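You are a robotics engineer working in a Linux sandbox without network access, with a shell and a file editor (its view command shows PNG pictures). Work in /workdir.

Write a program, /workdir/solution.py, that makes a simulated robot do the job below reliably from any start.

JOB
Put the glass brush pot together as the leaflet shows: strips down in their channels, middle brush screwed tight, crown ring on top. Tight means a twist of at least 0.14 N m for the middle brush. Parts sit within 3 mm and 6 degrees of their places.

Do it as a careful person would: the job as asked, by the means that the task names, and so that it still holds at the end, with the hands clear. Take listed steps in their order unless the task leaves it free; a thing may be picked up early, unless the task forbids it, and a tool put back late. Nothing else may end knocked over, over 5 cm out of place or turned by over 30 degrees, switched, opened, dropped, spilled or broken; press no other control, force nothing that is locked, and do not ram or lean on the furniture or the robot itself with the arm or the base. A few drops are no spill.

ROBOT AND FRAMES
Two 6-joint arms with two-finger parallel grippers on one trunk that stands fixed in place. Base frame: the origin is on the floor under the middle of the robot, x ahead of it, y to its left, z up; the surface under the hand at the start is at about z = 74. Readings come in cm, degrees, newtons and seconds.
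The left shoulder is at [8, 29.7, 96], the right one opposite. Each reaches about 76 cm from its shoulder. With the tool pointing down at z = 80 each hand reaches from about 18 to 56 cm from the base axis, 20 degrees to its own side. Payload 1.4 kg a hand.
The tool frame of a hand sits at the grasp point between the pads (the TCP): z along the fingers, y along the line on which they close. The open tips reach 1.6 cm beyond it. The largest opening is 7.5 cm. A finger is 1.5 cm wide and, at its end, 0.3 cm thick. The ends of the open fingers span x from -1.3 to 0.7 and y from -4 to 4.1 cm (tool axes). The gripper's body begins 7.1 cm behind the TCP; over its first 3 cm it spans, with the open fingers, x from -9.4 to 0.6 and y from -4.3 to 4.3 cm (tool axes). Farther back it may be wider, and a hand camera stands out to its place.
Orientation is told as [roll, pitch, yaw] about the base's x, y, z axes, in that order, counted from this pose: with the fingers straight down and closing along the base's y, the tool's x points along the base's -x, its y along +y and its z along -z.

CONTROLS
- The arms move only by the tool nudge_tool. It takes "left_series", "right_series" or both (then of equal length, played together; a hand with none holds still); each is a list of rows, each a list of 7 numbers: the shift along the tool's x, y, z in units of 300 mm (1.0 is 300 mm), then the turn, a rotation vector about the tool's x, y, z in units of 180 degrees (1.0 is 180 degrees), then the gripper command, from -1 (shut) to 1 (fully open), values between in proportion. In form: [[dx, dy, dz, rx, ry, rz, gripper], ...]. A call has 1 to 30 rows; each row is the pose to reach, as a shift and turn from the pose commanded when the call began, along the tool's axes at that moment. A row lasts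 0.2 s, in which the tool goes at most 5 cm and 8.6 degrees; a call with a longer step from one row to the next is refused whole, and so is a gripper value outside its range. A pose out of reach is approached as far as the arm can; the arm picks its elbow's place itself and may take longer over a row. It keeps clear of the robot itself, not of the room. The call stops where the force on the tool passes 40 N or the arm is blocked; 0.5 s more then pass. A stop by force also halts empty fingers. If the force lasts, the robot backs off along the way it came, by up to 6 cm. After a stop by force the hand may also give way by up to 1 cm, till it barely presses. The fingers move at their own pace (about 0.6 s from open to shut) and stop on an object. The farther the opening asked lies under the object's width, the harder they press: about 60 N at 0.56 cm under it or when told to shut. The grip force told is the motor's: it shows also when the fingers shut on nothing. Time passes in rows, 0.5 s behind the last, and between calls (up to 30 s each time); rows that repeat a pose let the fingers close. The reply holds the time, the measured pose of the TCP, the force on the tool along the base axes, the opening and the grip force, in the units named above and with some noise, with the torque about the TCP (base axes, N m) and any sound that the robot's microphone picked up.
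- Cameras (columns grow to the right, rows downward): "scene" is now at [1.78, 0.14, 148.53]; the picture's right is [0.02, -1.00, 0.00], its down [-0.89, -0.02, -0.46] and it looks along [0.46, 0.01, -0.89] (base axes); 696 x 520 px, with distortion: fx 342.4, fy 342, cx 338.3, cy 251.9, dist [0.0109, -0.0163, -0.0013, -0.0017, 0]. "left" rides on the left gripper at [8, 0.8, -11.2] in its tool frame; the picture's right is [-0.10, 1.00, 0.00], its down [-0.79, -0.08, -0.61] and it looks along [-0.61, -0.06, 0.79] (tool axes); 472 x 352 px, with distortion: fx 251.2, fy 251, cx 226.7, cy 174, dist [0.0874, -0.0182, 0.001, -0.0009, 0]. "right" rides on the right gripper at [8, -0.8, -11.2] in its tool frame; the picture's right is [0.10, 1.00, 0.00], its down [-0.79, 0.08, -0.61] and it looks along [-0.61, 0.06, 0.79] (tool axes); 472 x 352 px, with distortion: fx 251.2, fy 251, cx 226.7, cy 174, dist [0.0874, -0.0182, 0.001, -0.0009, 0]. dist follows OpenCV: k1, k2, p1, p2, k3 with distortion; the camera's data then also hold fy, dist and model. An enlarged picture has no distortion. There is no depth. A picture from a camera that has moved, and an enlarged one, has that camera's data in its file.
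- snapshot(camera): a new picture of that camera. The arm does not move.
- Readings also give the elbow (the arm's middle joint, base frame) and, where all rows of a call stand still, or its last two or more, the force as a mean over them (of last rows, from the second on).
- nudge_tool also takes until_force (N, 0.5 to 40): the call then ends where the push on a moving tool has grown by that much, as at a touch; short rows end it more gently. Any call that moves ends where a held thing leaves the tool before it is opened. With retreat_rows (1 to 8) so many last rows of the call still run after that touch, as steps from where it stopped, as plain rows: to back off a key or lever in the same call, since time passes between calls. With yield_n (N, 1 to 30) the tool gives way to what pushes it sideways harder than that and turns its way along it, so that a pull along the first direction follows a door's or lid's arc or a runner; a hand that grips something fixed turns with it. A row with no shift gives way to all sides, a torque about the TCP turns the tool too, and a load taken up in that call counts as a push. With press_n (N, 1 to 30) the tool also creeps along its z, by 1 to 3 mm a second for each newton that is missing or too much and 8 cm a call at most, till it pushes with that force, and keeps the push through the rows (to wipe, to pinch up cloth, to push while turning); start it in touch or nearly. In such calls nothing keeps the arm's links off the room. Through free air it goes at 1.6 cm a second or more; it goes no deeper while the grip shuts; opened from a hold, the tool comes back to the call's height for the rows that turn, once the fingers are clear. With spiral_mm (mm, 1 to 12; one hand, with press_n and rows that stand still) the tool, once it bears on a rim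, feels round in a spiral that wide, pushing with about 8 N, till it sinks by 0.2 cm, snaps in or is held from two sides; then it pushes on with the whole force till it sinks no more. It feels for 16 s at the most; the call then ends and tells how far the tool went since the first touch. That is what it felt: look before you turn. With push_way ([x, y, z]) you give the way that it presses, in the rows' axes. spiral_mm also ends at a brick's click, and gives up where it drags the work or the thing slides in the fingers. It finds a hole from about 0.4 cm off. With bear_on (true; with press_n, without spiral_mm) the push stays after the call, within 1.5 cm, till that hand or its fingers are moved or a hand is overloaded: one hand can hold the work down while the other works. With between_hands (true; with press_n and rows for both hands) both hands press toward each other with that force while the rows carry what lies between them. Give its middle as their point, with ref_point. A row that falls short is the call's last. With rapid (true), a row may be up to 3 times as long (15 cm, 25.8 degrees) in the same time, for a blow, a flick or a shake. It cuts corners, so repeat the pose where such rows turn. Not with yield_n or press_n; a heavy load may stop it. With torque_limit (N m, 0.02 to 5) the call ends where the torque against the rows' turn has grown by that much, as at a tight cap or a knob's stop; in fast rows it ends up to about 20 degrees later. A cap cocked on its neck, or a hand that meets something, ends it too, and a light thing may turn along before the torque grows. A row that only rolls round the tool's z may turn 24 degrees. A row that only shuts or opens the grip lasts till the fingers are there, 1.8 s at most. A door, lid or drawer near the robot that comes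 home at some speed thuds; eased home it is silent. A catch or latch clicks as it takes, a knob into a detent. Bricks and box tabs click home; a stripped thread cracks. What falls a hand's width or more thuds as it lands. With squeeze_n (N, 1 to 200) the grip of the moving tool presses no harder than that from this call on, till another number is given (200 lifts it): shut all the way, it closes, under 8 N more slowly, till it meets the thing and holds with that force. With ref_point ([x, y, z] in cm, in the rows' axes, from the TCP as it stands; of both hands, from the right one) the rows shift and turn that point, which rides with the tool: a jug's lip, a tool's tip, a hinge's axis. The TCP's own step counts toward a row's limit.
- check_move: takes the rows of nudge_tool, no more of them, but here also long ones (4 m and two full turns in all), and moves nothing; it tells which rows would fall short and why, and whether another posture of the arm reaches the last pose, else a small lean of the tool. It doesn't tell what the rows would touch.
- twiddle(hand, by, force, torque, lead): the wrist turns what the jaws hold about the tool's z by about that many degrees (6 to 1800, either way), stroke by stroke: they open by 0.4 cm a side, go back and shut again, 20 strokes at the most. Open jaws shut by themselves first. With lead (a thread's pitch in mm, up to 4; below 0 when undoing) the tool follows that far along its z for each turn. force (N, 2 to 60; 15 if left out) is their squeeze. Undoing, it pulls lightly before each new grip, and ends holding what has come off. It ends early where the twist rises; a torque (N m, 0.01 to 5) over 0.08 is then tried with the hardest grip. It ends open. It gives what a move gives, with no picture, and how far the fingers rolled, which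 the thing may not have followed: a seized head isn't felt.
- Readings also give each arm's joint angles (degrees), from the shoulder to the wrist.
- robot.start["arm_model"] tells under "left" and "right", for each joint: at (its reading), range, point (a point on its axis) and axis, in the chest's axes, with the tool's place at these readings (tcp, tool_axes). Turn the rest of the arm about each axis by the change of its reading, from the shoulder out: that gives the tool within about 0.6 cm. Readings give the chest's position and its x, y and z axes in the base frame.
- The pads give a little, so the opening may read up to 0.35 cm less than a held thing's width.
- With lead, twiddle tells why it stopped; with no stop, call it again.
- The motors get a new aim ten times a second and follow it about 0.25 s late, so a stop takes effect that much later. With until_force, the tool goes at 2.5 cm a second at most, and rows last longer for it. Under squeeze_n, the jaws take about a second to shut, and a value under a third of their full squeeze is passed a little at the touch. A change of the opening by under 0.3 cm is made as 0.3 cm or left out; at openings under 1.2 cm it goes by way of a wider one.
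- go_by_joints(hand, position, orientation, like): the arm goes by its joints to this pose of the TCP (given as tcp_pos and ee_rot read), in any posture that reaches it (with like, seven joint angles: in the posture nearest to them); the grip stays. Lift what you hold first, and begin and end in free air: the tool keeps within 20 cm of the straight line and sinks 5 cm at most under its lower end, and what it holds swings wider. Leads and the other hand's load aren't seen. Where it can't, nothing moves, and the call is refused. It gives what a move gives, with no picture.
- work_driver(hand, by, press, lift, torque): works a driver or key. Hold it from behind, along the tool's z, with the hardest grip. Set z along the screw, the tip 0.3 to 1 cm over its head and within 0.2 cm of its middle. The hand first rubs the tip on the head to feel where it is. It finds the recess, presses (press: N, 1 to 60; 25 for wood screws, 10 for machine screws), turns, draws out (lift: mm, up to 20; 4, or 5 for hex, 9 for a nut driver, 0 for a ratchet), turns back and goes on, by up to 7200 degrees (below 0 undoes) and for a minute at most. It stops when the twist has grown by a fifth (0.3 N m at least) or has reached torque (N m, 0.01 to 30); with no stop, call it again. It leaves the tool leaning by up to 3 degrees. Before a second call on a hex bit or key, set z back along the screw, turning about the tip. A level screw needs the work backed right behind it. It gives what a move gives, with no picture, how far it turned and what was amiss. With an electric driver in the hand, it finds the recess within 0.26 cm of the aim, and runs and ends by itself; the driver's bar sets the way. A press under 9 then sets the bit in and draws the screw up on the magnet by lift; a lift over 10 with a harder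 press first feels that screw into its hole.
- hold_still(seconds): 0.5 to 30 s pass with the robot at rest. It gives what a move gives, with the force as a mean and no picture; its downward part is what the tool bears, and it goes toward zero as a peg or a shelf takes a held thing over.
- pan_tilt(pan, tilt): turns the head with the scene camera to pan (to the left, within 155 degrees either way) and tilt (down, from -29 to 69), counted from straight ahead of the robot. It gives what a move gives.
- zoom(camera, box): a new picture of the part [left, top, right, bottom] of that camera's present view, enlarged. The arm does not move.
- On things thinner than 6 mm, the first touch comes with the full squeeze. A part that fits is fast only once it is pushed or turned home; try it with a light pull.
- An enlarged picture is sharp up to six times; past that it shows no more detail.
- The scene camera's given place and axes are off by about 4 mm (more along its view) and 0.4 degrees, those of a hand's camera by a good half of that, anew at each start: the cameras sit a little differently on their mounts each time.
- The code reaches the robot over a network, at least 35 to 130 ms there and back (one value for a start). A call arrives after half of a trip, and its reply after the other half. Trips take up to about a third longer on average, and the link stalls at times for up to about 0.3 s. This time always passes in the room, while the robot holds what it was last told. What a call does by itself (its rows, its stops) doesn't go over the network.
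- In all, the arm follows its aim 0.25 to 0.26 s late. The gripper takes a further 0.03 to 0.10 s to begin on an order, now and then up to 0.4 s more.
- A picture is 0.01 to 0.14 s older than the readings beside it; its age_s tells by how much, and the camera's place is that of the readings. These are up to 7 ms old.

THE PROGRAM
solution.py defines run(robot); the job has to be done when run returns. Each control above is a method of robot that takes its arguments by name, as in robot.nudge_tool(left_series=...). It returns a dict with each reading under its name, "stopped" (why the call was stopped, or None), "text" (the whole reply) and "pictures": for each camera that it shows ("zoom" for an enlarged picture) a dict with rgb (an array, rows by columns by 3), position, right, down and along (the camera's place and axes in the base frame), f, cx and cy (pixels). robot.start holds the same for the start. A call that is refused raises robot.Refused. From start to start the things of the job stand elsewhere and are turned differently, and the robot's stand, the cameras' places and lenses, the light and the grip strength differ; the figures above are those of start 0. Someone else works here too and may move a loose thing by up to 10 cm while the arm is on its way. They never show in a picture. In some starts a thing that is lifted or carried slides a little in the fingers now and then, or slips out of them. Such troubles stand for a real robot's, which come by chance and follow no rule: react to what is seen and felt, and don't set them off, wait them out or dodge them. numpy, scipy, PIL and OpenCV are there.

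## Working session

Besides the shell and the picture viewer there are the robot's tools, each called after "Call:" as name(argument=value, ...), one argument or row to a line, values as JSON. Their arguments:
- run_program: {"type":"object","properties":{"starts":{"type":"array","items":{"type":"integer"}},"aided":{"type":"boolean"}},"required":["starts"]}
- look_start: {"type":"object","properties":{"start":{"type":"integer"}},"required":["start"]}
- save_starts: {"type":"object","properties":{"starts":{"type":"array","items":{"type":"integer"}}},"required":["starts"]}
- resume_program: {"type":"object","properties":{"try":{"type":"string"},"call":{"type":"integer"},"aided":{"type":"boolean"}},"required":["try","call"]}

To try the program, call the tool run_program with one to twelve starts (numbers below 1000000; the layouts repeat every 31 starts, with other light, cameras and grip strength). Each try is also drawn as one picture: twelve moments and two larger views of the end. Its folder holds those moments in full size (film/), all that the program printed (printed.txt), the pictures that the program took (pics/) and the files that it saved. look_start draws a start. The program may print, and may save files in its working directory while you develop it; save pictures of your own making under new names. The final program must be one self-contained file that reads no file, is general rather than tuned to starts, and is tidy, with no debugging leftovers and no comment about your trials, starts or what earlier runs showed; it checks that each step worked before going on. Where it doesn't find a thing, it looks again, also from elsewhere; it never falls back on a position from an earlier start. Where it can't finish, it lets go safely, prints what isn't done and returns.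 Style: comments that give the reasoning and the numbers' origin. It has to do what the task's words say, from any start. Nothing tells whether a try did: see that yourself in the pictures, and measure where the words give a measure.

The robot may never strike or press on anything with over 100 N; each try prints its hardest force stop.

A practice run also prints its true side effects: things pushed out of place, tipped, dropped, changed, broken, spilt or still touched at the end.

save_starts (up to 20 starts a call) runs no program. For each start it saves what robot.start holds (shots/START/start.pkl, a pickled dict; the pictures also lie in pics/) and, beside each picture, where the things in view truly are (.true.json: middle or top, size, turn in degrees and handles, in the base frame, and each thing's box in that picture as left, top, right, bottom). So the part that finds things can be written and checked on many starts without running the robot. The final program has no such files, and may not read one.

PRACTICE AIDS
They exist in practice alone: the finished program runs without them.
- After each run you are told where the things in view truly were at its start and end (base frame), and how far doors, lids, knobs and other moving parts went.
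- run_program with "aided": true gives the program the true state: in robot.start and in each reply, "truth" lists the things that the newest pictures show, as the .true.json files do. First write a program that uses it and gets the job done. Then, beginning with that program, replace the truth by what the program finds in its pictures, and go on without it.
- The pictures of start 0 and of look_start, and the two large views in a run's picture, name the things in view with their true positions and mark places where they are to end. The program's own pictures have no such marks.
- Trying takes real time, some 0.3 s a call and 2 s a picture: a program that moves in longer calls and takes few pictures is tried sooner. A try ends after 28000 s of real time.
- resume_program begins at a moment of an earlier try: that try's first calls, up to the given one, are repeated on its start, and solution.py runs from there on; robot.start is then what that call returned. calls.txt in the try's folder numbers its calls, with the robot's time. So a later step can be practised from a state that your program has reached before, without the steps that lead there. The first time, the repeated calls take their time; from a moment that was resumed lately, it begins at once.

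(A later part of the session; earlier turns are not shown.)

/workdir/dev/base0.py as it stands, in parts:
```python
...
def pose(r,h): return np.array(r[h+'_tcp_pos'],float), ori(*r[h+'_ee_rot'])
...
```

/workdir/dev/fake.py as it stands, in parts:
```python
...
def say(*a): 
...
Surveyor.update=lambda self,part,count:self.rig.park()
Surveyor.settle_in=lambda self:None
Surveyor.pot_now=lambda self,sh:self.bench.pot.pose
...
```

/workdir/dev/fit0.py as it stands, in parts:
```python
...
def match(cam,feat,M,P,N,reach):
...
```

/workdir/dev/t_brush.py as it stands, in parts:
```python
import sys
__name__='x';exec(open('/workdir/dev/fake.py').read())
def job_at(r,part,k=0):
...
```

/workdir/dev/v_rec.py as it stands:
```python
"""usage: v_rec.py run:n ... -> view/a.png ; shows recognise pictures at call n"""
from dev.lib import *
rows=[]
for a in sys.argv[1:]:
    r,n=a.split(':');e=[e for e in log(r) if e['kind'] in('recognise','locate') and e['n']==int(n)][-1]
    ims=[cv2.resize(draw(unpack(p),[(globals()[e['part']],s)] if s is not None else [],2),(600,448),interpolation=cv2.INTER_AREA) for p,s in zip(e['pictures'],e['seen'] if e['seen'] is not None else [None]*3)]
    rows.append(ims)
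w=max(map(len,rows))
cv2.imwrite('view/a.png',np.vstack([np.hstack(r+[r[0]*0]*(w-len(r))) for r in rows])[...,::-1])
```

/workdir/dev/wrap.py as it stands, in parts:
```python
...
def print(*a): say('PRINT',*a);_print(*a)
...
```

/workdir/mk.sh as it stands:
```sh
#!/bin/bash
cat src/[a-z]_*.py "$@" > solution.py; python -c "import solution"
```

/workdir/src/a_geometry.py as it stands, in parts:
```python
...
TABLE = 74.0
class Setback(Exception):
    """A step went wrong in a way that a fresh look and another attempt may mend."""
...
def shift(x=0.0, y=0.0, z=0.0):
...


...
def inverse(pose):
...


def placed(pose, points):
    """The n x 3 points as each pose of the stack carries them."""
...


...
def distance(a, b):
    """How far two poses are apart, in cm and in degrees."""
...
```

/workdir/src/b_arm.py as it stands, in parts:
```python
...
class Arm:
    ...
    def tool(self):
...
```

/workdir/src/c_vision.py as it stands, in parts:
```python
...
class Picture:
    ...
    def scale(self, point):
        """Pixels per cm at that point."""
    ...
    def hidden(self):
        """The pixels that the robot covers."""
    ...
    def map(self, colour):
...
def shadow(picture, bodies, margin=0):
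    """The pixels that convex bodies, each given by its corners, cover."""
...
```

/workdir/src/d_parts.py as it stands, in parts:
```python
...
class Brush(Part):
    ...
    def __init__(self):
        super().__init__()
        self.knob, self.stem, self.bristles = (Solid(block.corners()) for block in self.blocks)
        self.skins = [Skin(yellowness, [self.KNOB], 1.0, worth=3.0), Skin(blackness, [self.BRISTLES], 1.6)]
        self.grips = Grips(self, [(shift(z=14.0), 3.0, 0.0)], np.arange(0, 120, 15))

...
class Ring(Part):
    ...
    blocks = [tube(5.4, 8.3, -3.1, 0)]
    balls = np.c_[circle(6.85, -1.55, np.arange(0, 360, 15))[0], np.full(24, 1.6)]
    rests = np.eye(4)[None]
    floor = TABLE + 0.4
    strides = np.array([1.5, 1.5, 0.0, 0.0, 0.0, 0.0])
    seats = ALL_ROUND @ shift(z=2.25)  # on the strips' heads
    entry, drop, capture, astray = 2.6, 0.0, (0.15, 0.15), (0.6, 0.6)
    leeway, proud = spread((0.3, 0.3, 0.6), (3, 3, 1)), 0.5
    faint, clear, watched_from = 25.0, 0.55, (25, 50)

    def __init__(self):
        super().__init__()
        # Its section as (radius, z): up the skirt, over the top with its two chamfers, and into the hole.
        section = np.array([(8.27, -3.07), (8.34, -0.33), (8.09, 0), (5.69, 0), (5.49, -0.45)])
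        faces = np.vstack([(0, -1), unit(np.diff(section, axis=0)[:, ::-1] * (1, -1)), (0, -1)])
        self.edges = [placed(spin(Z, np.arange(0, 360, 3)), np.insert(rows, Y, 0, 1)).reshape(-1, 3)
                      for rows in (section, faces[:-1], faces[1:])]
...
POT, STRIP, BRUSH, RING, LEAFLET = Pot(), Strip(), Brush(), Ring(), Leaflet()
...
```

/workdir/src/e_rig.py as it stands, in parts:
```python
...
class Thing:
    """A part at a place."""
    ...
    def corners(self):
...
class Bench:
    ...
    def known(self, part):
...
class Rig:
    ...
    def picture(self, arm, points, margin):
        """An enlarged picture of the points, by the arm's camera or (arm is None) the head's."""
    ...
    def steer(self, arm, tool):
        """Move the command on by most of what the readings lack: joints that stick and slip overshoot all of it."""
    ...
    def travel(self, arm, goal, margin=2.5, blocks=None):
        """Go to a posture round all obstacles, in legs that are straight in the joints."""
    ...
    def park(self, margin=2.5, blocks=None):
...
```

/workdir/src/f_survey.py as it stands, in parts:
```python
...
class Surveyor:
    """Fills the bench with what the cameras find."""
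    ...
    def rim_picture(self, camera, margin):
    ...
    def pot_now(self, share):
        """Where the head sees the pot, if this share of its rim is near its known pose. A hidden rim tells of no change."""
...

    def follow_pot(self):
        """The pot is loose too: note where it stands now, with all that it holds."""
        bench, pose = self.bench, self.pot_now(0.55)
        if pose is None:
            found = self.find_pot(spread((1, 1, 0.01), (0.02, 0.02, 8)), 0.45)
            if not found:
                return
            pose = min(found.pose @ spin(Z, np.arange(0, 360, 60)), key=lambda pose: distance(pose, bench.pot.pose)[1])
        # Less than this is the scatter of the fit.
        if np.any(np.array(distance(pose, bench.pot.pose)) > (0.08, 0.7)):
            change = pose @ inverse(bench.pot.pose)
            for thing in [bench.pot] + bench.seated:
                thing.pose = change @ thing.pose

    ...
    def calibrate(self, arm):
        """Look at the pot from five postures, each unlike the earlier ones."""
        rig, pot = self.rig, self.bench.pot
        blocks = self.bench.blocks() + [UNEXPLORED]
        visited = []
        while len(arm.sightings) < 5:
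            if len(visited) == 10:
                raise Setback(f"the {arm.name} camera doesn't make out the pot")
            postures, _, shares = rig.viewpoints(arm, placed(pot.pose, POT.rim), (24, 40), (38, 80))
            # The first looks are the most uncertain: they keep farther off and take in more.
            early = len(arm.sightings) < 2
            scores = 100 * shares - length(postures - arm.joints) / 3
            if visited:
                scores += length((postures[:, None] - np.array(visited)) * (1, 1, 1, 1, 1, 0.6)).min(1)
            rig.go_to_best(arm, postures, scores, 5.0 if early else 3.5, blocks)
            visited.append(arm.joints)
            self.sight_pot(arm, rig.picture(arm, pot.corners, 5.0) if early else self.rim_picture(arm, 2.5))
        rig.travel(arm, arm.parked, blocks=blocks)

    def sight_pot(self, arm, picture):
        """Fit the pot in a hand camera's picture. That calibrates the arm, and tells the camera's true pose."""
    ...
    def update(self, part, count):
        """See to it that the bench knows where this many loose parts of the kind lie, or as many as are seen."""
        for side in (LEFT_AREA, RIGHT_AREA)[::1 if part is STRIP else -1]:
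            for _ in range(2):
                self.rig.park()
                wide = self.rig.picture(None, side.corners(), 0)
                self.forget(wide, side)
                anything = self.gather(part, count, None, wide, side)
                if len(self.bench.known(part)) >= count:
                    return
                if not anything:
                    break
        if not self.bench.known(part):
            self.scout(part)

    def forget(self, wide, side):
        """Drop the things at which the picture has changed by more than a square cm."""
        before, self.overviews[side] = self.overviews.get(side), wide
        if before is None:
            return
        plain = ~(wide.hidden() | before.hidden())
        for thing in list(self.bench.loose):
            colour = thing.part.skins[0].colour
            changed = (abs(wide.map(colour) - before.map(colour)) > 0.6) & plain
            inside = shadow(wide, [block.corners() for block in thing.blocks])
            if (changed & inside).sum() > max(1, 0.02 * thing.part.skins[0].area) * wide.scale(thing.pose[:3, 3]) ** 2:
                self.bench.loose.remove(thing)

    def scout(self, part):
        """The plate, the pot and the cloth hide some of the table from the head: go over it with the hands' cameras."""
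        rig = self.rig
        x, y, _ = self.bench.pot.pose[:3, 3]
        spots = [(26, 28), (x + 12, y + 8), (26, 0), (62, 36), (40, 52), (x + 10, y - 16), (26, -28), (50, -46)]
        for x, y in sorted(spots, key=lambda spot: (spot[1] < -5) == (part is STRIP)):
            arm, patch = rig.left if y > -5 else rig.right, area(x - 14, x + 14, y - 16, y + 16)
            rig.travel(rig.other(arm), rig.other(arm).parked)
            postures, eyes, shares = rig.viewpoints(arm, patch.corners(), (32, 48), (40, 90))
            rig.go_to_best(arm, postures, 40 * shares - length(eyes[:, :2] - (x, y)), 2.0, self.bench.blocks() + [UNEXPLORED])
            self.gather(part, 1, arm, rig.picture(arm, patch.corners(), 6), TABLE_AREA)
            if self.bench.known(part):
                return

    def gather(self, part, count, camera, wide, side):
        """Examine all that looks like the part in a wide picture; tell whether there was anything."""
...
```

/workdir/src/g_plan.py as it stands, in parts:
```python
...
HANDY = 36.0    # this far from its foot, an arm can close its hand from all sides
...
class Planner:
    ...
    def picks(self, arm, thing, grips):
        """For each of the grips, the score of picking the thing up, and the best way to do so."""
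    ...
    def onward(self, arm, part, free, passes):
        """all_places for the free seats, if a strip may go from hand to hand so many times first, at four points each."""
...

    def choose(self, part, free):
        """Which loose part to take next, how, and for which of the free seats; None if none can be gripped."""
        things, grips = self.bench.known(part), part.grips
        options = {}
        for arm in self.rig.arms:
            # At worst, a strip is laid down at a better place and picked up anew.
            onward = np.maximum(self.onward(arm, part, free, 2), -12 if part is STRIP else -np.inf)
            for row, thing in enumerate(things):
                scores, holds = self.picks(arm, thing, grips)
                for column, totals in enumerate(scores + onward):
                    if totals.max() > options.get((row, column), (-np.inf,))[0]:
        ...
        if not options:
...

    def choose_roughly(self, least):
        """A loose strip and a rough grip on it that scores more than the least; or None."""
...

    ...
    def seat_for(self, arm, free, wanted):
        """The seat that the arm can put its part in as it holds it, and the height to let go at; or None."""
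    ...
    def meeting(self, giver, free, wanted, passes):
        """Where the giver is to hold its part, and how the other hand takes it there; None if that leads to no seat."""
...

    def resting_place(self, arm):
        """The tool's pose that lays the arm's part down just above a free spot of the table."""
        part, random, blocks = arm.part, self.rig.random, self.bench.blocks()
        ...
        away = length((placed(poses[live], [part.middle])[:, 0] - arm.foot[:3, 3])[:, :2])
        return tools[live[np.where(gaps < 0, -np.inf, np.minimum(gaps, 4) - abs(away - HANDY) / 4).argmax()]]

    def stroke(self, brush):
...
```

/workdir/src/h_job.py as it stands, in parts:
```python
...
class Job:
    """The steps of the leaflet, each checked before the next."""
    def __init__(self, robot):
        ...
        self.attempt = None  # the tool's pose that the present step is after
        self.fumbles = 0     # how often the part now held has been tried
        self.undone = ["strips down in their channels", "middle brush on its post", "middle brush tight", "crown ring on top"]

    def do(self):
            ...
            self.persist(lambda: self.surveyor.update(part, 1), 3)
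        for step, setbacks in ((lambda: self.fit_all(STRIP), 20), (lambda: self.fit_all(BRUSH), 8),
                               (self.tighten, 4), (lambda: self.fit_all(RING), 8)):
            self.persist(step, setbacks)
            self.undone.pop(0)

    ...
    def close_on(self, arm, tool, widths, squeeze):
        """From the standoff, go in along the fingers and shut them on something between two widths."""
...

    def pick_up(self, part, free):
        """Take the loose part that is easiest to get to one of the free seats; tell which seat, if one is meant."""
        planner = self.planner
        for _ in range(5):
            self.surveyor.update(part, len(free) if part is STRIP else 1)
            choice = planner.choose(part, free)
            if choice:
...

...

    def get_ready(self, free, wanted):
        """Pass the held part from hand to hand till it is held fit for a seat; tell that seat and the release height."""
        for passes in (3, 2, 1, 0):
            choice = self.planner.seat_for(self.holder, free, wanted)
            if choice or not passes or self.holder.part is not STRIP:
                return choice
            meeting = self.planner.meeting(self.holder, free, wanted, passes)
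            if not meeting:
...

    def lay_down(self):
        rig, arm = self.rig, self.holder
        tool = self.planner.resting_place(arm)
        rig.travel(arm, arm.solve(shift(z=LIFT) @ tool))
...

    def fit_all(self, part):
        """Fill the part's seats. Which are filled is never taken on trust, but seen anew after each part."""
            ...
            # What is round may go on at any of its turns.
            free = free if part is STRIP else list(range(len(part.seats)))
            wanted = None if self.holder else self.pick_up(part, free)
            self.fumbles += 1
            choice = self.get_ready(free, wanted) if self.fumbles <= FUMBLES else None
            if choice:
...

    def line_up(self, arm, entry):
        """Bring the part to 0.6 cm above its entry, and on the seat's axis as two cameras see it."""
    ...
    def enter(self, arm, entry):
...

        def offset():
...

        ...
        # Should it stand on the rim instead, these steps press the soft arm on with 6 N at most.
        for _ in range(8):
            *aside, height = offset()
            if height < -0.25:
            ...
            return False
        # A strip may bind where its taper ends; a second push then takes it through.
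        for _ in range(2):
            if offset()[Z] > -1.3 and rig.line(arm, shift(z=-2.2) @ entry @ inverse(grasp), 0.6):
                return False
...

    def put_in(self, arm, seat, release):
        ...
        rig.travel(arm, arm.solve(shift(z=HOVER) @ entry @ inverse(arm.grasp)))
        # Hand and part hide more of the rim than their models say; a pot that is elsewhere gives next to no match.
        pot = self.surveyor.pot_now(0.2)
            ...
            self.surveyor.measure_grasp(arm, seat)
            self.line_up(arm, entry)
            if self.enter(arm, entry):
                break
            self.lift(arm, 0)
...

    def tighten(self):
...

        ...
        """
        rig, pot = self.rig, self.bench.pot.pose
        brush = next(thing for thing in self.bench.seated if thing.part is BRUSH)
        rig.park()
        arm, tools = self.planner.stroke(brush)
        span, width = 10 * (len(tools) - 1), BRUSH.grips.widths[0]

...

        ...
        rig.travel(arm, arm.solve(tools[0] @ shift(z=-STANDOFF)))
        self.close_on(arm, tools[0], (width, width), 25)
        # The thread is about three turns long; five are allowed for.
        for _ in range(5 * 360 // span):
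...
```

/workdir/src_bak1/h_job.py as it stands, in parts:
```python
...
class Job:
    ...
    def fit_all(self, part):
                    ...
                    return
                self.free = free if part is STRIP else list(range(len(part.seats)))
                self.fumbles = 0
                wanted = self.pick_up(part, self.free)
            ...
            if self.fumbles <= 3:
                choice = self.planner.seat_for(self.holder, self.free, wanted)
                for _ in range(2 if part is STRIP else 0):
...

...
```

```bash
cd /workdir; cat > /tmp/e.py <<'EOF'
from dev.ed import *
sub('d','faint, clear, watched_from = 25.0, 0.55, (25, 50)','faint, clear, watched_from = 25.0, 0.8, (25, 50)')
EOF
./py /tmp/e.py; for s in 2 18; do echo "== $s"; grep -B9 "PRINT Setback" runs/018_start$s/trace.txt | grep -v "cal " | cut -c1-250; done
```

```text
== 2
[399 t600 r1397 c133]   pot now [-0.02  0.01 -0.  ] [0. 0. 0.] share 0.73 tried 269.00
[400 t600 r1402 c136] SEATS strip [] 0.97/29/-0.11 0.97/36/-0.02 0.83/24/-0.07 1.00/31/-0.02 1.00/38/-0.09 0.97/29/-0.07
[403 t606 r1410 c136]   pot now [-0.02  0.01 -0.  ] [0. 0. 0.] share 0.73 tried 267.00
[404 t606 r1412 c137] SEATS middle brush [0] 0.08/8/0.53
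[408 t611 r1423 c139] located BRUSH [ 45.83 -37.86  76.53] z [ 0.99 -0.16 -0.01] x [ 0.01  0.13 -0.99] share 0.54 like 49.49
[408 t611 r1424 c140] TAKE  right BRUSH [ 45.65 -38.06  76.54] w3.0 z13.9 lean90 open 5.40 q [-10.  66. -40. -26.  -3.   6.]
[410 t616 r1430 c140]   recog BRUSH [-0.14  0.18 -0.15] [-0.5  0.   0.4] share 0.62 [79.] like 25.13 sd [0.3  0.13 0.07]
[411 t617 r1432 c140]   reach right 1 calls, off [-0.07 -0.14 -0.2 ] 0.48 F [ 9.1 -1.3  0.7] misses []
[413 t620 r1436 c141]   reach right 2 calls, off [0.05 0.01 1.29] 0.50 F [ 8.5 -0.9  6.8] misses [1.45]
[413 t620 r1436 c141] PRINT Setback: the right arm is held back.
[416 t624 r1443 c141]   pot now [-0.01  0.01 -0.  ] [ 0. -0.  0.] share 0.73 tried 267.00
[417 t624 r1445 c141] SEATS middle brush [0] 0.07/7/0.52
[422 t629 r1458 c144] located BRUSH [ 45.75 -37.75  76.72] z [ 0.99 -0.16 -0.03] x [-0.04 -0.02 -1.  ] share 0.53 like 51.82
[422 t629 r1458 c144] TAKE  right BRUSH [ 45.78 -37.88  76.63] w3.0 z13.9 lean90 open 5.40 q [ -7.  69. -45. -22. -12.   3.]
[424 t634 r1466 c144]   recog BRUSH [-0.09  0.29 -0.39] [ 1.6 -0.3  0.3] share 0.61 [76.] like 17.55 sd [0.34 0.12 0.08]
[426 t636 r1469 c144]   reach right 2 calls, off [-0.13  0.08 -0.25] 0.17 F [ 0.7 -0.1 -0.9] misses [0.69]
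[428 t639 r1474 c144]   reach right 2 calls, off [0.4  0.17 1.04] 1.16 F [4.2 0.7 4.4] misses [1.14]
[428 t639 r1474 c144] PRINT Setback: the right arm is held back.
[431 t643 r1480 c144]   pot now [-0.01  0.01 -0.  ] [ 0. -0.  0.] share 0.73 tried 267.00
[432 t643 r1483 c145] SEATS middle brush [0] 0.06/6/0.52
[436 t647 r1493 c147] located BRUSH [ 45.56 -37.75  76.67] z [ 0.99 -0.15  0.02] x [-0.   -0.16 -0.99] share 0.51 like 53.89
[436 t647 r1493 c147] TAKE  right BRUSH [ 45.66 -37.79  76.66] w3.0 z13.9 lean90 open 5.40 q [-18.  67. -41. -25.  21.  15.]
[438 t651 r1500 c148]   recog BRUSH [-0.48 -0.13 -0.25] [-1.   1.9 -0.8] share 0.81 [100.] like 29.50 sd [0.23 0.17 0.07]
[439 t653 r1502 c148]   reach right 1 calls, off [ 0.1  -0.08  0.31] 0.47 F [ 8.1 -3.8  1.7] misses []
[440 t654 r1505 c148]   reach right 1 calls, off [ 0.09 -0.9   2.41] 1.41 F [ 5.9 -4.  11. ] misses []
[440 t654 r1505 c148] PRINT Setback: the right arm is held back.
== 18
[254 t369 r887 c107]     step [-0.03 -0.17  0.76]
[255 t370 r888 c107]     step [-0.12  0.03  0.51]
[256 t371 r889 c107]     step [-0.17  0.03  0.49]
[257 t372 r891 c107]     step [0.11 0.08 0.44]
[258 t372 r892 c107]     step [0.11 0.07 0.4 ]
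[259 t373 r893 c107]     step [-0.07  0.07  0.42]
[260 t374 r895 c107]     step [-0.06 -0.03  0.14]
[261 t375 r896 c108]     step [-0.05 -0.14  0.14]
[261 t375 r896 c108]   MISSED
[262 t376 r898 c108] PRINT Setback: the strip missed its place.
--
[408 t601 r1361 c156]   reach right 2 calls, off [ 0.02 -0.04 -0.13] 0.20 F [-0.4 -0.1 -1. ] misses [0.35]
[410 t601 r1365 c156]   recog STRIP [ 0.02  0.04 -0.02] [ 0.1 -0.1 -0.3] share 0.54 [19. 50.] like 14.52 sd [0.03 0.05 0.04]
[410 t601 r1365 c156]   held off seat [-0.01  0.02  0.45] [ 0.1 -0.2 -0.5] vs truth [ 0.02 -0.08  0.05]
[411 t603 r1368 c156]     step [-0.06 -0.01  0.49]
[412 t604 r1369 c156]     step [-0.06 -0.06  0.41]
[413 t604 r1370 c156]     step [-0.    0.12 -0.21]
[414 t605 r1372 c156]     step [-0.01 -0.   -0.38]
[417 t607 r1379 c157]   recog STRIP [ 0.2   0.23 -0.  ] [ 0.7 -0.8 -0.5] share 0.44 [ 9. 29.] like 12.01 sd [0.46 0.71 0.1 ]
[417 t607 r1380 c158]   recog STRIP [0.82 1.18 0.08] [ 3.7 -2.7 -1.2] share 0.44 [12. 31.] like 10.10 sd [0.79 1.25 0.1 ]
[417 t607 r1380 c158] PRINT Setback: the strip isn't where the hand should hold it.
--
[440 t640 r1458 c166]     step [ 0.12 -0.2  -0.22]
[441 t641 r1460 c166]     step [ 0.15  0.07 -0.28]
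[445 t645 r1469 c167]   recog STRIP [-0.02 -0.05  0.15] [ 0.  -0.1  0.1] share 0.86 [51. 48.] like 13.92 sd [0.04 0.07 0.05]
[445 t645 r1469 c167]   held off seat [ 0.08 -1.31 -0.29] [-2.8 -0.   0.4] vs truth [ 0.34 -0.11 -0.3 ]
[445 t645 r1469 c167]   MISSED
[451 t652 r1496 c170]   recog STRIP [0.24 0.49 0.18] [ 1.1 -0.6 -0.1] share 0.96 [65. 53.] like 11.09 sd [0.02 0.02 0.03]
[451 t652 r1496 c170]   held off seat [ 0.4   0.48 -0.03] [ 1.6 -0.8  0.3] vs truth [-0.06  0.06 -0.01]
[454 t658 r1504 c170]   reach right 3 calls, off [-0.26 -0.07 -0.54] 0.83 F [-5.3 -2.  -1.8] misses [0.78, 0.65]
[454 t658 r1504 c170] PRINT Setback: the right arm is held back.
```

```bash
cd /workdir; grep -A14 "t654 r1505 c148\] PRINT" runs/018_start2/trace.txt | cut -c1-220; grep "BRUSH" runs/018_start2/trace.txt | head -5 | cut -c1-200;  ./py dev/v_rec.py 018_start2:410 018_start2:424 018_start2:438 018_start2:408
```

```text
[440 t654 r1505 c148] PRINT Setback: the right arm is held back.
[443 t659 r1512 c148]   pot now [-0.01  0.01 -0.  ] [ 0. -0.  0.] share 0.72 tried 267.00
[444 t659 r1514 c148] SEATS middle brush [0] 0.06/6/0.52
[449 t664 r1525 c150] located BRUSH [ 45.67 -37.75  76.7 ] z [ 0.99 -0.15  0.  ] x [ 0.01  0.08 -1.  ] share 0.45 like 56.89
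[451 t668 r1533 c152] located BRUSH [ 45.68 -37.8   76.64] z [ 0.99 -0.15  0.02] x [ 0.01 -0.05 -1.  ] share 0.49 like 52.27
[451 t668 r1533 c152] TAKE  right BRUSH [ 45.37 -37.93  76.92] w3.0 z13.9 lean90 open 5.40 q [ -3.  65. -36. -27. -23.  -1.]
[454 t673 r1541 c152]   recog BRUSH [-0.15  0.19  0.07] [ 0.7  1.7 -0.2] share 0.45 [57.] like 24.19 sd [0.36 0.23 0.09]
[455 t675 r1544 c152]   reach right 1 calls, off [ 0.07  0.13 -0.03] 0.07 F [-5.7 -0.1  0.2] misses []
[462 t682 r1558 c152]   reach right 7 calls, off [0.01 0.15 0.17] 0.24 F [-11.4   2.7   4.5] misses [0.39, 0.38, 0.31, 0.32, 0.29, 0.28]
[463 t683 r1561 c152]   gap 3.04
[464 t685 r1566 c152] LINE UP right [ 52.58 -20.02  75.8 ] q [  -8.   16.   29. -136.   70.    5.]
[467 t693 r1588 c154]   pot now [-0.02  0.01 -0.  ] [ 0. -0.  0.] share 0.70 tried 239.00
[470 t699 r1603 c157]   POT NOT SEEN left
[472 t699 r1609 c157]   recog BRUSH [-0.74 -0.05 -0.11] [-0.4  0.7 -0.4] share 0.57 [109. 100.] like 28.52 sd [0.04 0.04 0.02]
[472 t699 r1609 c157]   held off seat [-1.16 -0.54  1.8 ] [-0.7  1.  -0.8] vs truth [ 0.2   0.02 -0.01]
[40 t60 r159 c18] located BRUSH [ 37.01 -37.28  81.87] z [ 0.2  -0.31  0.93] x [-0.8  -0.6  -0.02] share 0.70 like 23.08
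[408 t611 r1423 c139] located BRUSH [ 45.83 -37.86  76.53] z [ 0.99 -0.16 -0.01] x [ 0.01  0.13 -0.99] share 0.54 like 49.49
[408 t611 r1424 c140] TAKE  right BRUSH [ 45.65 -38.06  76.54] w3.0 z13.9 lean90 open 5.40 q [-10.  66. -40. -26.  -3.   6.]
[410 t616 r1430 c140]   recog BRUSH [-0.14  0.18 -0.15] [-0.5  0.   0.4] share 0.62 [79.] like 25.13 sd [0.3  0.13 0.07]
[422 t629 r1458 c144] located BRUSH [ 45.75 -37.75  76.72] z [ 0.99 -0.16 -0.03] x [-0.04 -0.02 -1.  ] share 0.53 like 51.82
```

View /workdir/view/a.png

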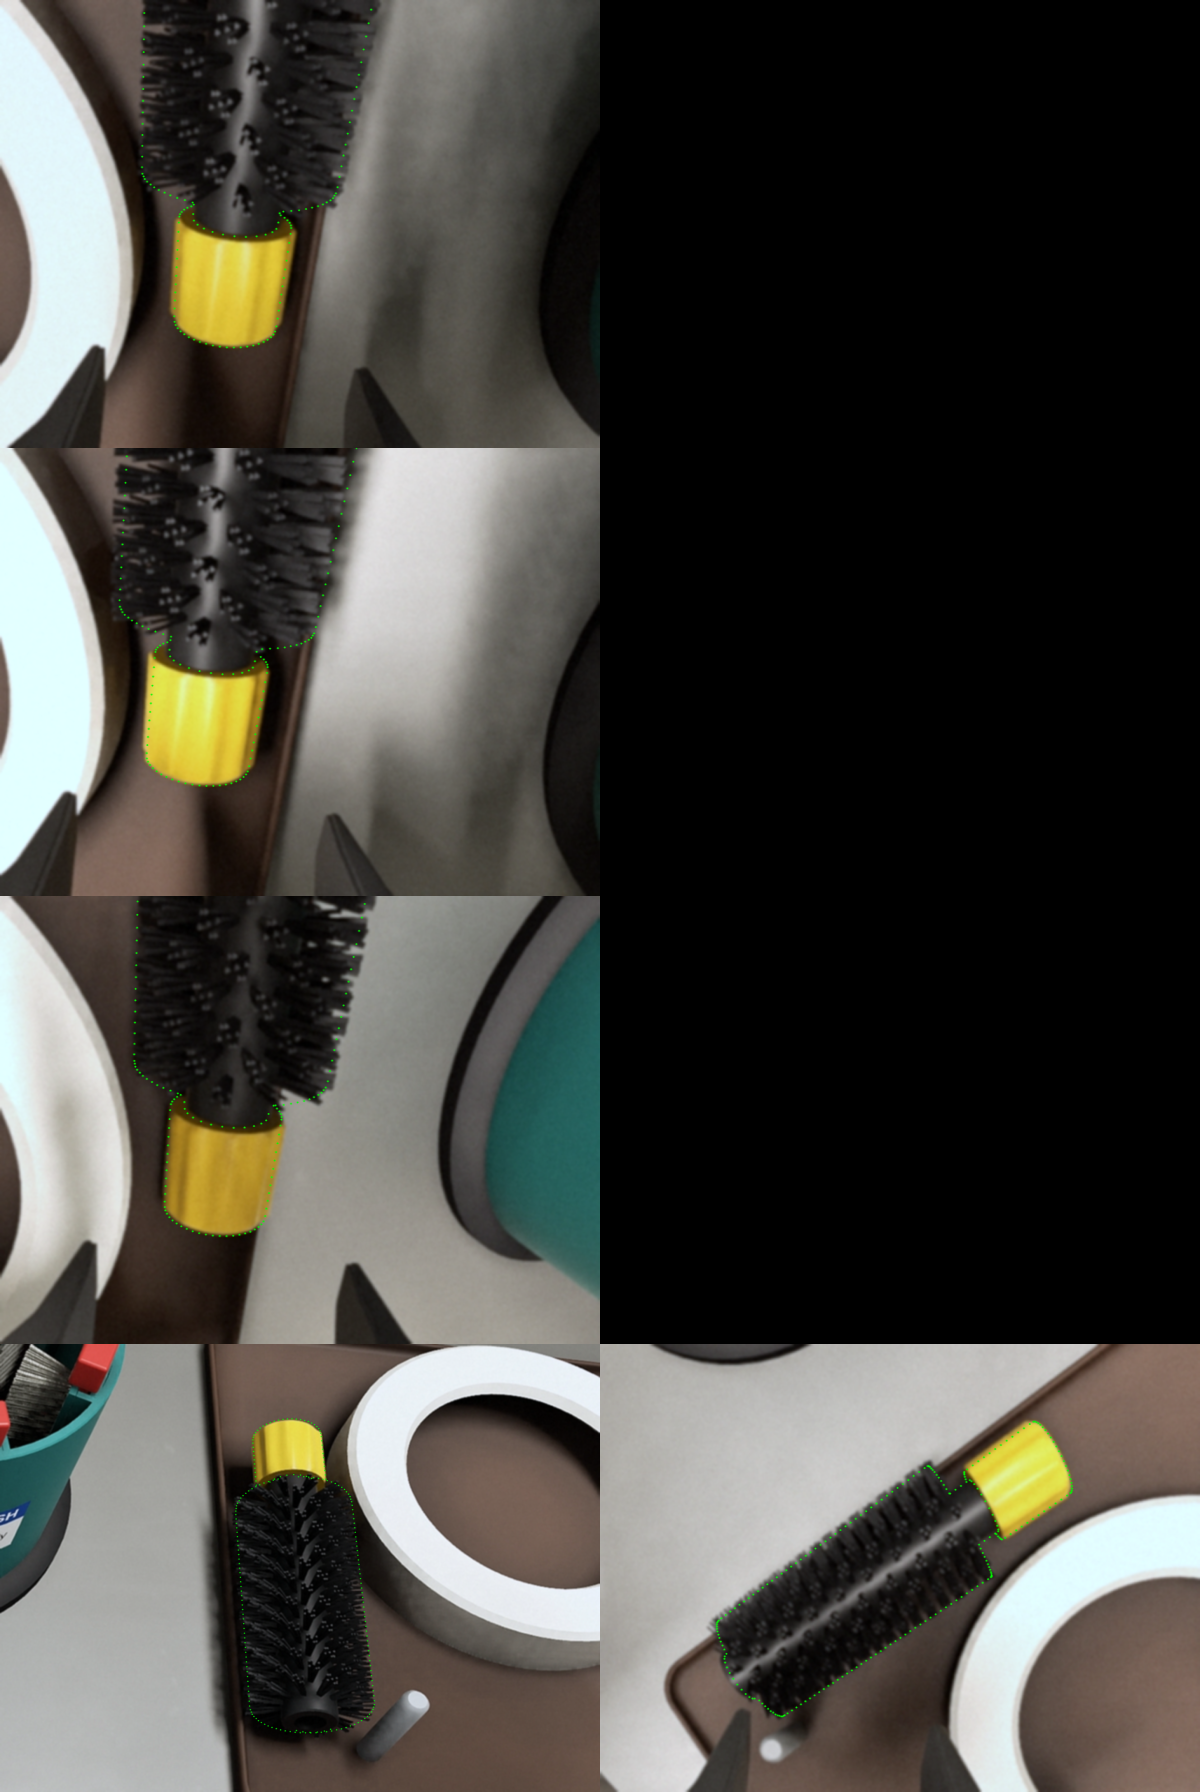

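```bash
cd /workdir; cat > /tmp/q.py <<'EOF'
from dev.lib import *
for e in log('018_start2'):
    if e['kind']=='choose': print(e['n'],e['part'],[n for n,p in e['bench']['loose']])
EOF
./py /tmp/q.py; grep -B4 "slipped" runs/01[5-8]*/trace.txt | cut -c1-260
```

```text
69 STRIP ['BRUSH', 'RING', 'STRIP', 'STRIP', 'STRIP', 'STRIP', 'STRIP', 'STRIP']
105 STRIP ['BRUSH', 'RING', 'STRIP', 'STRIP', 'STRIP', 'STRIP', 'STRIP']
155 STRIP ['BRUSH', 'RING', 'STRIP', 'STRIP', 'STRIP', 'STRIP']
211 STRIP ['BRUSH', 'RING', 'STRIP', 'STRIP', 'STRIP']
283 STRIP ['BRUSH', 'RING', 'STRIP', 'STRIP']
343 STRIP ['BRUSH', 'RING', 'STRIP']
408 BRUSH ['BRUSH']
422 BRUSH ['BRUSH']
436 BRUSH ['BRUSH']
451 BRUSH ['BRUSH']
594 RING ['RING']
runs/016_start0/trace.txt-[224 t322 r751 c79]   reach right 1 calls, off [ 0.03 -0.21 -0.14] 0.25 F [-1.2 -3.2  0. ]
runs/016_start0/trace.txt-[228 t326 r757 c79]   reach right 4 calls, off [ 0.06 -0.05 -0.01] 0.30 F [ 2.8  9.3 -2. ]
runs/016_start0/trace.txt-[229 t327 r759 c79]   gap 2.27
runs/016_start0/trace.txt-[230 t328 r763 c79]    ! nudge_tool stopped in row 6 (right hand): the held thing left the tool; the commanded pose is now the measured one 
runs/016_start0/trace.txt:[230 t328 r763 c79] PRINT Setback: the strip slipped out of the right hand.
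--
runs/018_start1/trace.txt-[367 t534 r1246 c138]   reach left 1 calls, off [ 0.03  0.13 -0.02] 0.47 F [-2.3  2.4  1.1] misses []
runs/018_start1/trace.txt-[368 t535 r1247 c138]   reach left 1 calls, off [0.05 0.11 0.03] 0.30 F [-2.8  2.2  0.9] misses []
runs/018_start1/trace.txt-[369 t538 r1250 c138]   gap 1.44
runs/018_start1/trace.txt-[371 t541 r1254 c138]    ! nudge_tool stopped in row 6 (left hand): the held thing left the tool; the commanded pose is now the measured one 
runs/018_start1/trace.txt:[371 t541 r1254 c138] PRINT Setback: the strip slipped out of the left hand.
--
runs/018_start3/trace.txt-[454 t729 r1607 c151]   reach right 1 calls, off [-0.03 -0.11  0.13] 0.30 F [-0.9  0.3  0.7] misses []
runs/018_start3/trace.txt-[455 t731 r1609 c151]   reach right 1 calls, off [-0.    0.18  0.09] 0.26 F [-3.4 -1.3  1.1] misses []
runs/018_start3/trace.txt-[456 t732 r1612 c151]   gap 2.69
runs/018_start3/trace.txt-[457 t735 r1616 c151]    ! nudge_tool stopped in row 6 (right hand): the held thing left the tool; the commanded pose is now the measured one 
runs/018_start3/trace.txt:[457 t735 r1616 c151] PRINT Setback: the crown ring slipped out of the right hand.
--
runs/018_start9/trace.txt-[383 t610 r1386 c156]   reach left 2 calls, off [-0.02 -0.    0.03] 0.27 F [-1.2  2.6 -0.3] misses [0.16]
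runs/018_start9/trace.txt-[384 t611 r1388 c156]   gap 3.10
runs/018_start9/trace.txt-[385 t613 r1392 c156] LINE UP left [49.28 -6.21 75.8 ] q [ -23.   35.    1. -125.  -66.    4.]
runs/018_start9/trace.txt-[386 t616 r1399 c157]    ! nudge_tool stopped in row 9 (left hand): the held thing left the tool; the commanded pose is now the measured one 
runs/018_start9/trace.txt:[386 t616 r1399 c157] PRINT Setback: the middle brush slipped out of the left hand.
```

```bash
cd /workdir; cat > /tmp/e.py <<'EOF'
from dev.ed import *
# pot moved
sub('f','''    def follow_pot(self):''','''    def check_pot(self):
        """Hands and parts hide more of the rim than their models say; a pot that is elsewhere gives next to no match."""
        pot = self.pot_now(0.2)
        if pot is None or distance(pot, self.bench.pot.pose)[0] > 0.3:
            raise Setback("the pot has been moved")

    def follow_pot(self):''')
sub('f','''        visited = []
        while len(arm.sightings) < 5:''','''        visited, arm.sightings, arm.errors = [], [], 0 * arm.errors
        while len(arm.sightings) < 5:''')
sub('f','''            self.sight_pot(arm, rig.picture(arm, pot.corners, 5.0) if early else self.rim_picture(arm, 2.5))
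        rig.travel(arm, arm.parked, blocks=blocks)
''','''            picture = rig.picture(arm, pot.corners, 5.0) if early else self.rim_picture(arm, 2.5)
            # A pot that is shifted now would pass for an error of the arm.
            self.check_pot()
            self.sight_pot(arm, picture)
        rig.travel(arm, arm.parked, blocks=blocks)
        self.check_pot()
''')
cut('h','''        # Hand and part hide more of the rim than''','''        for _ in range(2):
            self.surveyor.measure_grasp''','''        self.surveyor.check_pot()
''')
sub('h','''            self.line_up(arm, entry)
''','''            self.line_up(arm, entry)
            self.surveyor.check_pot()
''')
sub('h','''        rig, pot = self.rig, self.bench.pot.pose
        brush = next(thing for thing in self.bench.seated if thing.part is BRUSH)
        rig.park()
''','''        self.fit_all(BRUSH)
        rig, pot = self.rig, self.bench.pot.pose
        brush = next(thing for thing in self.bench.seated if thing.part is BRUSH)
''')
sub('h','''        self.close_on(arm, tools[0], (width, width), 25)
''','''        self.surveyor.check_pot()
        self.close_on(arm, tools[0], (width, width), 25)
''')
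# forgotten obstacles
sub('f','''                self.forget(wide, side)
''','''                # Other parts that have gone from their places are found again too: they are obstacles.
                for other in self.forget(wide) - {part}:
                    self.gather(other, other.count, None, wide, side)
''')
sub('f','self.forget(wide) -','self.forget(wide, side) -')
cut('f','''        """Drop the things at which''','''    def scout(self, part):''','''        """Drop the things at which the picture has changed by more than a square cm, and tell their kinds."""
        before, self.overviews[side] = self.overviews.get(side, wide), wide
        plain, kinds = ~(wide.hidden() | before.hidden()), set()
        for thing in list(self.bench.loose):
            skin = thing.part.skins[0]
            changed = (abs(wide.map(skin.colour) - before.map(skin.colour)) > 0.6) & plain
            inside = shadow(wide, [block.corners() for block in thing.blocks])
            if (changed & inside).sum() > max(1, 0.02 * skin.area) * wide.scale(thing.pose[:3, 3]) ** 2:
                self.bench.loose.remove(thing)
                kinds.add(thing.part)
        return kinds

''')
# enter
cut('h','''        for _ in range(8):
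            *aside''','''        # A strip may bind where''','''        pushes = 0
        for _ in range(16):
            *aside, height = offset()
            if height < -0.25 or pushes == 7:
                break
            push = height > 0.55 or (np.abs(aside) < 1.3 * np.array(part.capture)).all()
            rig.steer(arm, shift(z=height - 0.4 * push) @ entry @ inverse(grasp))
            pushes += push
        if offset()[Z] >= -0.25:
            return False
''')
# brush, lay-down
sub('d','np.arange(0, 120, 15))','np.arange(0, 136, 15))')
cut('g','''    def choose(self, part, free):''','''    def choose_roughly''','''    def prospects(self, thing, free):
        """For each of the free seats, the best score of getting a loose thing there, and the hold to begin with."""
        totals, holds = [], []
        for arm in self.rig.arms:
            scores, its_holds = self.picks(arm, thing, thing.part.grips)
            # At worst, it is laid down at a better place and picked up anew.
            totals.append(scores + np.maximum(self.onward(arm, thing.part, free, 2), -12))
            holds += its_holds
        totals = np.hstack(totals)
        return totals.max(1), [holds[index] for index in totals.argmax(1)]

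    def choose(self, part, free):
        """Which loose part to take next, how, and for which of the free seats; None if none can be gripped."""
        things = self.bench.known(part)
        if not things:
            return None
        scores, holds = zip(*(self.prospects(thing, free) for thing in things))
        # Seats are dealt out so that the sum is best, and then the surest pair goes first.
        table = np.maximum(scores, -50)
        row, column = max(zip(*linear_sum_assignment(table, maximize=True)), key=lambda pair: table[pair])
        return (things[row], holds[row][column], free[column]) if table[row, column] > -50 else None

''')
sub('g','def resting_place(self, arm):','def resting_place(self, arm, free):')
sub('g','''"""The tool's pose that lays the arm's part down just above a free spot of the table."""''','''"""The tool's pose that lays the arm's part down just above the table, where it is easily got to a free seat."""''')
sub('g','''        return tools[live[np.where(gaps < 0, -np.inf, np.minimum(gaps, 4) - abs(away - HANDY) / 4).argmax()]]
''','''        points = np.where(gaps < 0, -np.inf, np.minimum(gaps, 4) - abs(away - HANDY) / 4)
        best = max(np.argsort(-points)[:12], key=lambda k: points[k] + max(
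            self.prospects(Thing(part, shift(z=-1.0) @ poses[live[k]]), free)[0].max(), -50))
        return tools[live[best]]
''')
sub('h','''        self.fumbles = 0     # how often the part now held has been tried
''','''        self.fumbles = 0     # how often the part now held has been tried
        self.free = []       # the seats that are left for it
''')
sub('h','def pick_up(self, part, free):','def pick_up(self, part):')
sub('h','''        planner = self.planner
        for _ in range(5):
            self.surveyor.update(part, len(free) if part is STRIP else 1)
            choice = planner.choose(part, free)''','''        planner = self.planner
        for _ in range(5):
            self.surveyor.update(part, min(len(self.free), part.count))
            choice = planner.choose(part, self.free)''')
sub('h','def get_ready(self, free, wanted):','def get_ready(self, wanted):')
sub('h','seat_for(self.holder, free, wanted)','seat_for(self.holder, self.free, wanted)')
sub('h','meeting(self.holder, free, wanted, passes)','meeting(self.holder, self.free, wanted, passes)')
sub('h','resting_place(arm)','resting_place(arm, self.free)')
sub('h','''            free = free if part is STRIP else list(range(len(part.seats)))
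            wanted = None if self.holder else self.pick_up(part, free)''','''            self.free = free if part is STRIP else list(range(len(part.seats)))
            wanted = None if self.holder else self.pick_up(part)''')
sub('h','self.get_ready(free, wanted)','self.get_ready(wanted)')
sub('dev/fake.py',"Surveyor.settle_in=","""_lay=Job.lay_down
def _lay2(self):
    arm=self.holder;part,g=arm.part,arm.grasp;lg=Job.let_go;got=[]
    def l2(s,a,*k): got.append(a.tool@g);lg(s,a,*k)
    Job.let_go=l2
    try: _lay(self)
    finally: Job.let_go=lg
    t=Thing(part,got[0]);t.pose=shift(z=TABLE-t.corners[:,2].min())@t.pose;self.bench.loose.append(t);say('LAID',placed(t.pose,[part.middle])[0],t.pose[:3,2])
Job.lay_down=_lay2
Surveyor.settle_in=""")
EOF
./py /tmp/e.py; ./py dev/fake.py 018_start18 -v 2>&1 | grep -v "reach\|held off\|step" | cut -c1-200 | tail -22
```

```text
[159 t201 c21]   gap 1.3
[162 t206 c21] LINE UP right [50.87 -9.16 75.8 ] q [ 15.  32. -25. -33.  38.  51.]
[180 t224 c26]   ENTERED
[183 t229 c26]   released at 0.0
[186 t236 c30] SWEEP left [66.22  3.55 75.15] z [-0.4  -0.92  0.01] tip [-2.72  0.04  7.64] way [-5.39  2.64  0.  ] dir [ 0.41 -0.59 -0.7 ] q [-22.  79. -51. -69. -23. -96.]
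[192 t251 c30] Traceback (most recent call last):
  File "/workdir/dev/fake.py", line 78, in <module>
    try: job.do()
         ~~~~~~^^
  File "/workdir/src/h_job.py", line 31, in do
    ~~~~~~~~~~~~^^^^^^^^^^^^^^^^
  File "/workdir/src/h_job.py", line 40, in persist
  File "/workdir/src/h_job.py", line 29, in <lambda>
                                    ~~~~~~~~~~~~^^^^^^^
  File "/workdir/src/h_job.py", line 194, in fit_all
    wanted = None if self.holder else self.pick_up(part)
                                      ~~~~~~~~~~~~^^^^^^
  File "/workdir/src/h_job.py", line 136, in pick_up
    raise Impasse
Impasse

[192 t251 c30] RESULT 018_start18 5
```

```bash
cd /workdir; cat > /tmp/e.py <<'EOF'
from dev.ed import *
sub('dev/fake.py',"Surveyor.settle_in=","""_sw=Job.sweep
def _sw2(self,thing,arm,start,end):
    _sw(self,thing,arm,start,end);thing.pose=shift(*(end-start)[:3,3]*5/6)@thing.pose;self.bench.loose.append(thing)
Job.sweep=_sw2
Surveyor.settle_in=""")
EOF
./py /tmp/e.py; ./py dev/fake.py 018_start18 -v 2>&1 | grep -v "reach\|held off\|step" | cut -c1-200 | tail -22; grep -h "SWEEP\|ROUGH\|LAY" runs/018*/trace.txt | cut -c1-220
```

```text
[187 t247 c27]   gap 0.35
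[190 t252 c27] TAKE  right STRIP [52.26 22.18 88.43] w1.3 z12.2 lean75 open 3.7 q [  37.   60.  -10. -139.   63.   61.]
[198 t261 c28]   gap 1.3
[201 t266 c28] LINE UP right [ 63.96 -12.47  75.8 ] q [  2.  54. -44. -57.  68.  41.]
[224 t287 c30]   ENTERED
[227 t292 c30]   released at 1.5
[229 t299 c31] TAKE  right BRUSH [ 48.53 -34.39  76.54] w3.0 z13.9 lean105 open 5.4 q [  4.  55. -15. -56. -24.   7.]
[234 t305 c31]   gap 3.0
[235 t307 c31] LAY DOWN
[240 t316 c39] LAID [ 38.56 -14.33  76.52] [0.38 0.92 0.  ]
[241 t318 c40] TAKE  right BRUSH [ 38.56 -14.33  76.52] w3.0 z13.9 lean75 open 5.4 q [ 46.  56. -11. -40. -33.  16.]
[247 t326 c40]   gap 3.0
[248 t328 c40] LINE UP right [ 57.42 -10.82  75.8 ] q [  22.   12.   17. -104.   -6.   -2.]
[270 t348 c44]   ENTERED
[273 t354 c44]   released at 0.0
[291 t396 c44]    ! nudge_tool torque 
[294 t402 c45] TAKE  right RING [ 52.75 -51.69  76.06] w2.9 z-0.9 lean30 open 5.300000000000001 q [-15.  58. -23. -60. -17. -32.]
[299 t408 c46]   gap 2.9
[300 t410 c46] LINE UP right [ 57.42 -10.82  89.25] q [ 17.  46. -36. -17.  29.  78.]
[318 t428 c47]   ENTERED
[321 t432 c47]   released at 0.0
[324 t439 c47] RESULT 018_start18 8
[306 t435 r1064 c122] TAKE ROUGH roll 172 left STRIP [52.48 14.44 75.29] w1.5 z12.2 lean75 open 3.88 q [ -3.  71. -43. -23. -14.  74.]
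[363 t524 r1236 c138] TAKE ROUGH roll 142 left STRIP [58.36 -1.49 75.88] w2.4 z12.4 lean75 open 4.75 q [-27.  63. -23. -75. -10. -97.]
[383 t558 r1296 c153] SWEEP right [59.72 -1.77 75.86] z [0.33 0.94 0.11] tip [-3.83 -1.62  8.81] way [-5.79  1.58  0.  ] dir [ 0.69  0.12 -0.71] q [ 26.  75. -46. -71. -10. -38.]
[312 t510 r1176 c165] TAKE ROUGH roll -8 left STRIP [53.18 24.28 75.48] w0.5 z0.3 lean75 open 2.92 q [  2.  63. -35. -25.  12.  91.]
[342 t468 r1135 c129] TAKE ROUGH roll -83 left STRIP [72.28 37.   75.62] w2.0 z8.4 lean90 open 2.84 q [  20.   78.  -31. -106.  -35.   68.]
[192 t288 r702 c95] TAKE ROUGH roll -15 left STRIP [56.09 19.25 75.38] w0.8 z0.4 lean90 open 3.22 q [-24.  61. -27. -41.   2. -73.]
[302 t434 r1023 c121] TAKE ROUGH roll 30 left STRIP [67.96 26.93 75.73] w1.0 z0.3 lean105 open 3.41 q [ 13.  81. -56. -53. -24.  79.]
[355 t512 r1183 c141] SWEEP left [66.22  3.55 75.15] z [-0.4  -0.92  0.01] tip [-3.19  0.04 -0.24] way [-5.82 -1.46  0.  ] dir [ 0.69 -0.25 -0.68] q [-22.  82. -53. -74.   0. -85.]
[366 t539 r1222 c147] TAKE ROUGH roll 23 left STRIP [62.66  2.68 75.19] w0.8 z0.4 lean90 open 3.23 q [-18.  65. -29. -64.   6. 103.]
[482 t706 r1603 c178] LAY DOWN
[343 t518 r1225 c122] TAKE ROUGH roll 142 left STRIP [60.89 -5.79 75.74] w1.7 z0.1 lean90 open 3.11 q [ -37.   64.  -14. -102.   18.  -71.]
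[297 t449 r1054 c122] TAKE ROUGH roll -83 left STRIP [49.63 27.98 75.86] w2.1 z8.4 lean120 open 4.53 q [ -8.  40.  13. -78.  19.  20.]
[275 t415 r935 c113] TAKE ROUGH roll 172 left STRIP [62.37 25.05 75.67] w0.6 z0.1 lean105 open 3.00 q [-11.  61. -29. -46.  14.  86.]
[261 t414 r985 c112] TAKE ROUGH roll -15 left STRIP [57.28 22.9  75.34] w0.8 z0.3 lean75 open 3.22 q [-16.  60. -27. -45. -10. -69.]
[270 t431 r1022 c121] TAKE ROUGH roll 158 left STRIP [59.59 28.12 75.22] w0.8 z0.1 lean90 open 3.23 q [ -5.  55. -15. -55.   3.  96.]
[320 t511 r1196 c138] TAKE ROUGH roll 23 left STRIP [67.19 29.48 75.69] w1.1 z0.4 lean90 open 3.46 q [  9.  72. -42. -60.  -2.  81.]
```

```bash
cd /workdir; rm -rf src_bak3; cp -r src src_bak3; ./mk.sh dev/wrap.py; python3 -m pyflakes solution.py 2>&1 | head
```

```text
python3.13: No module named pyflakes
```

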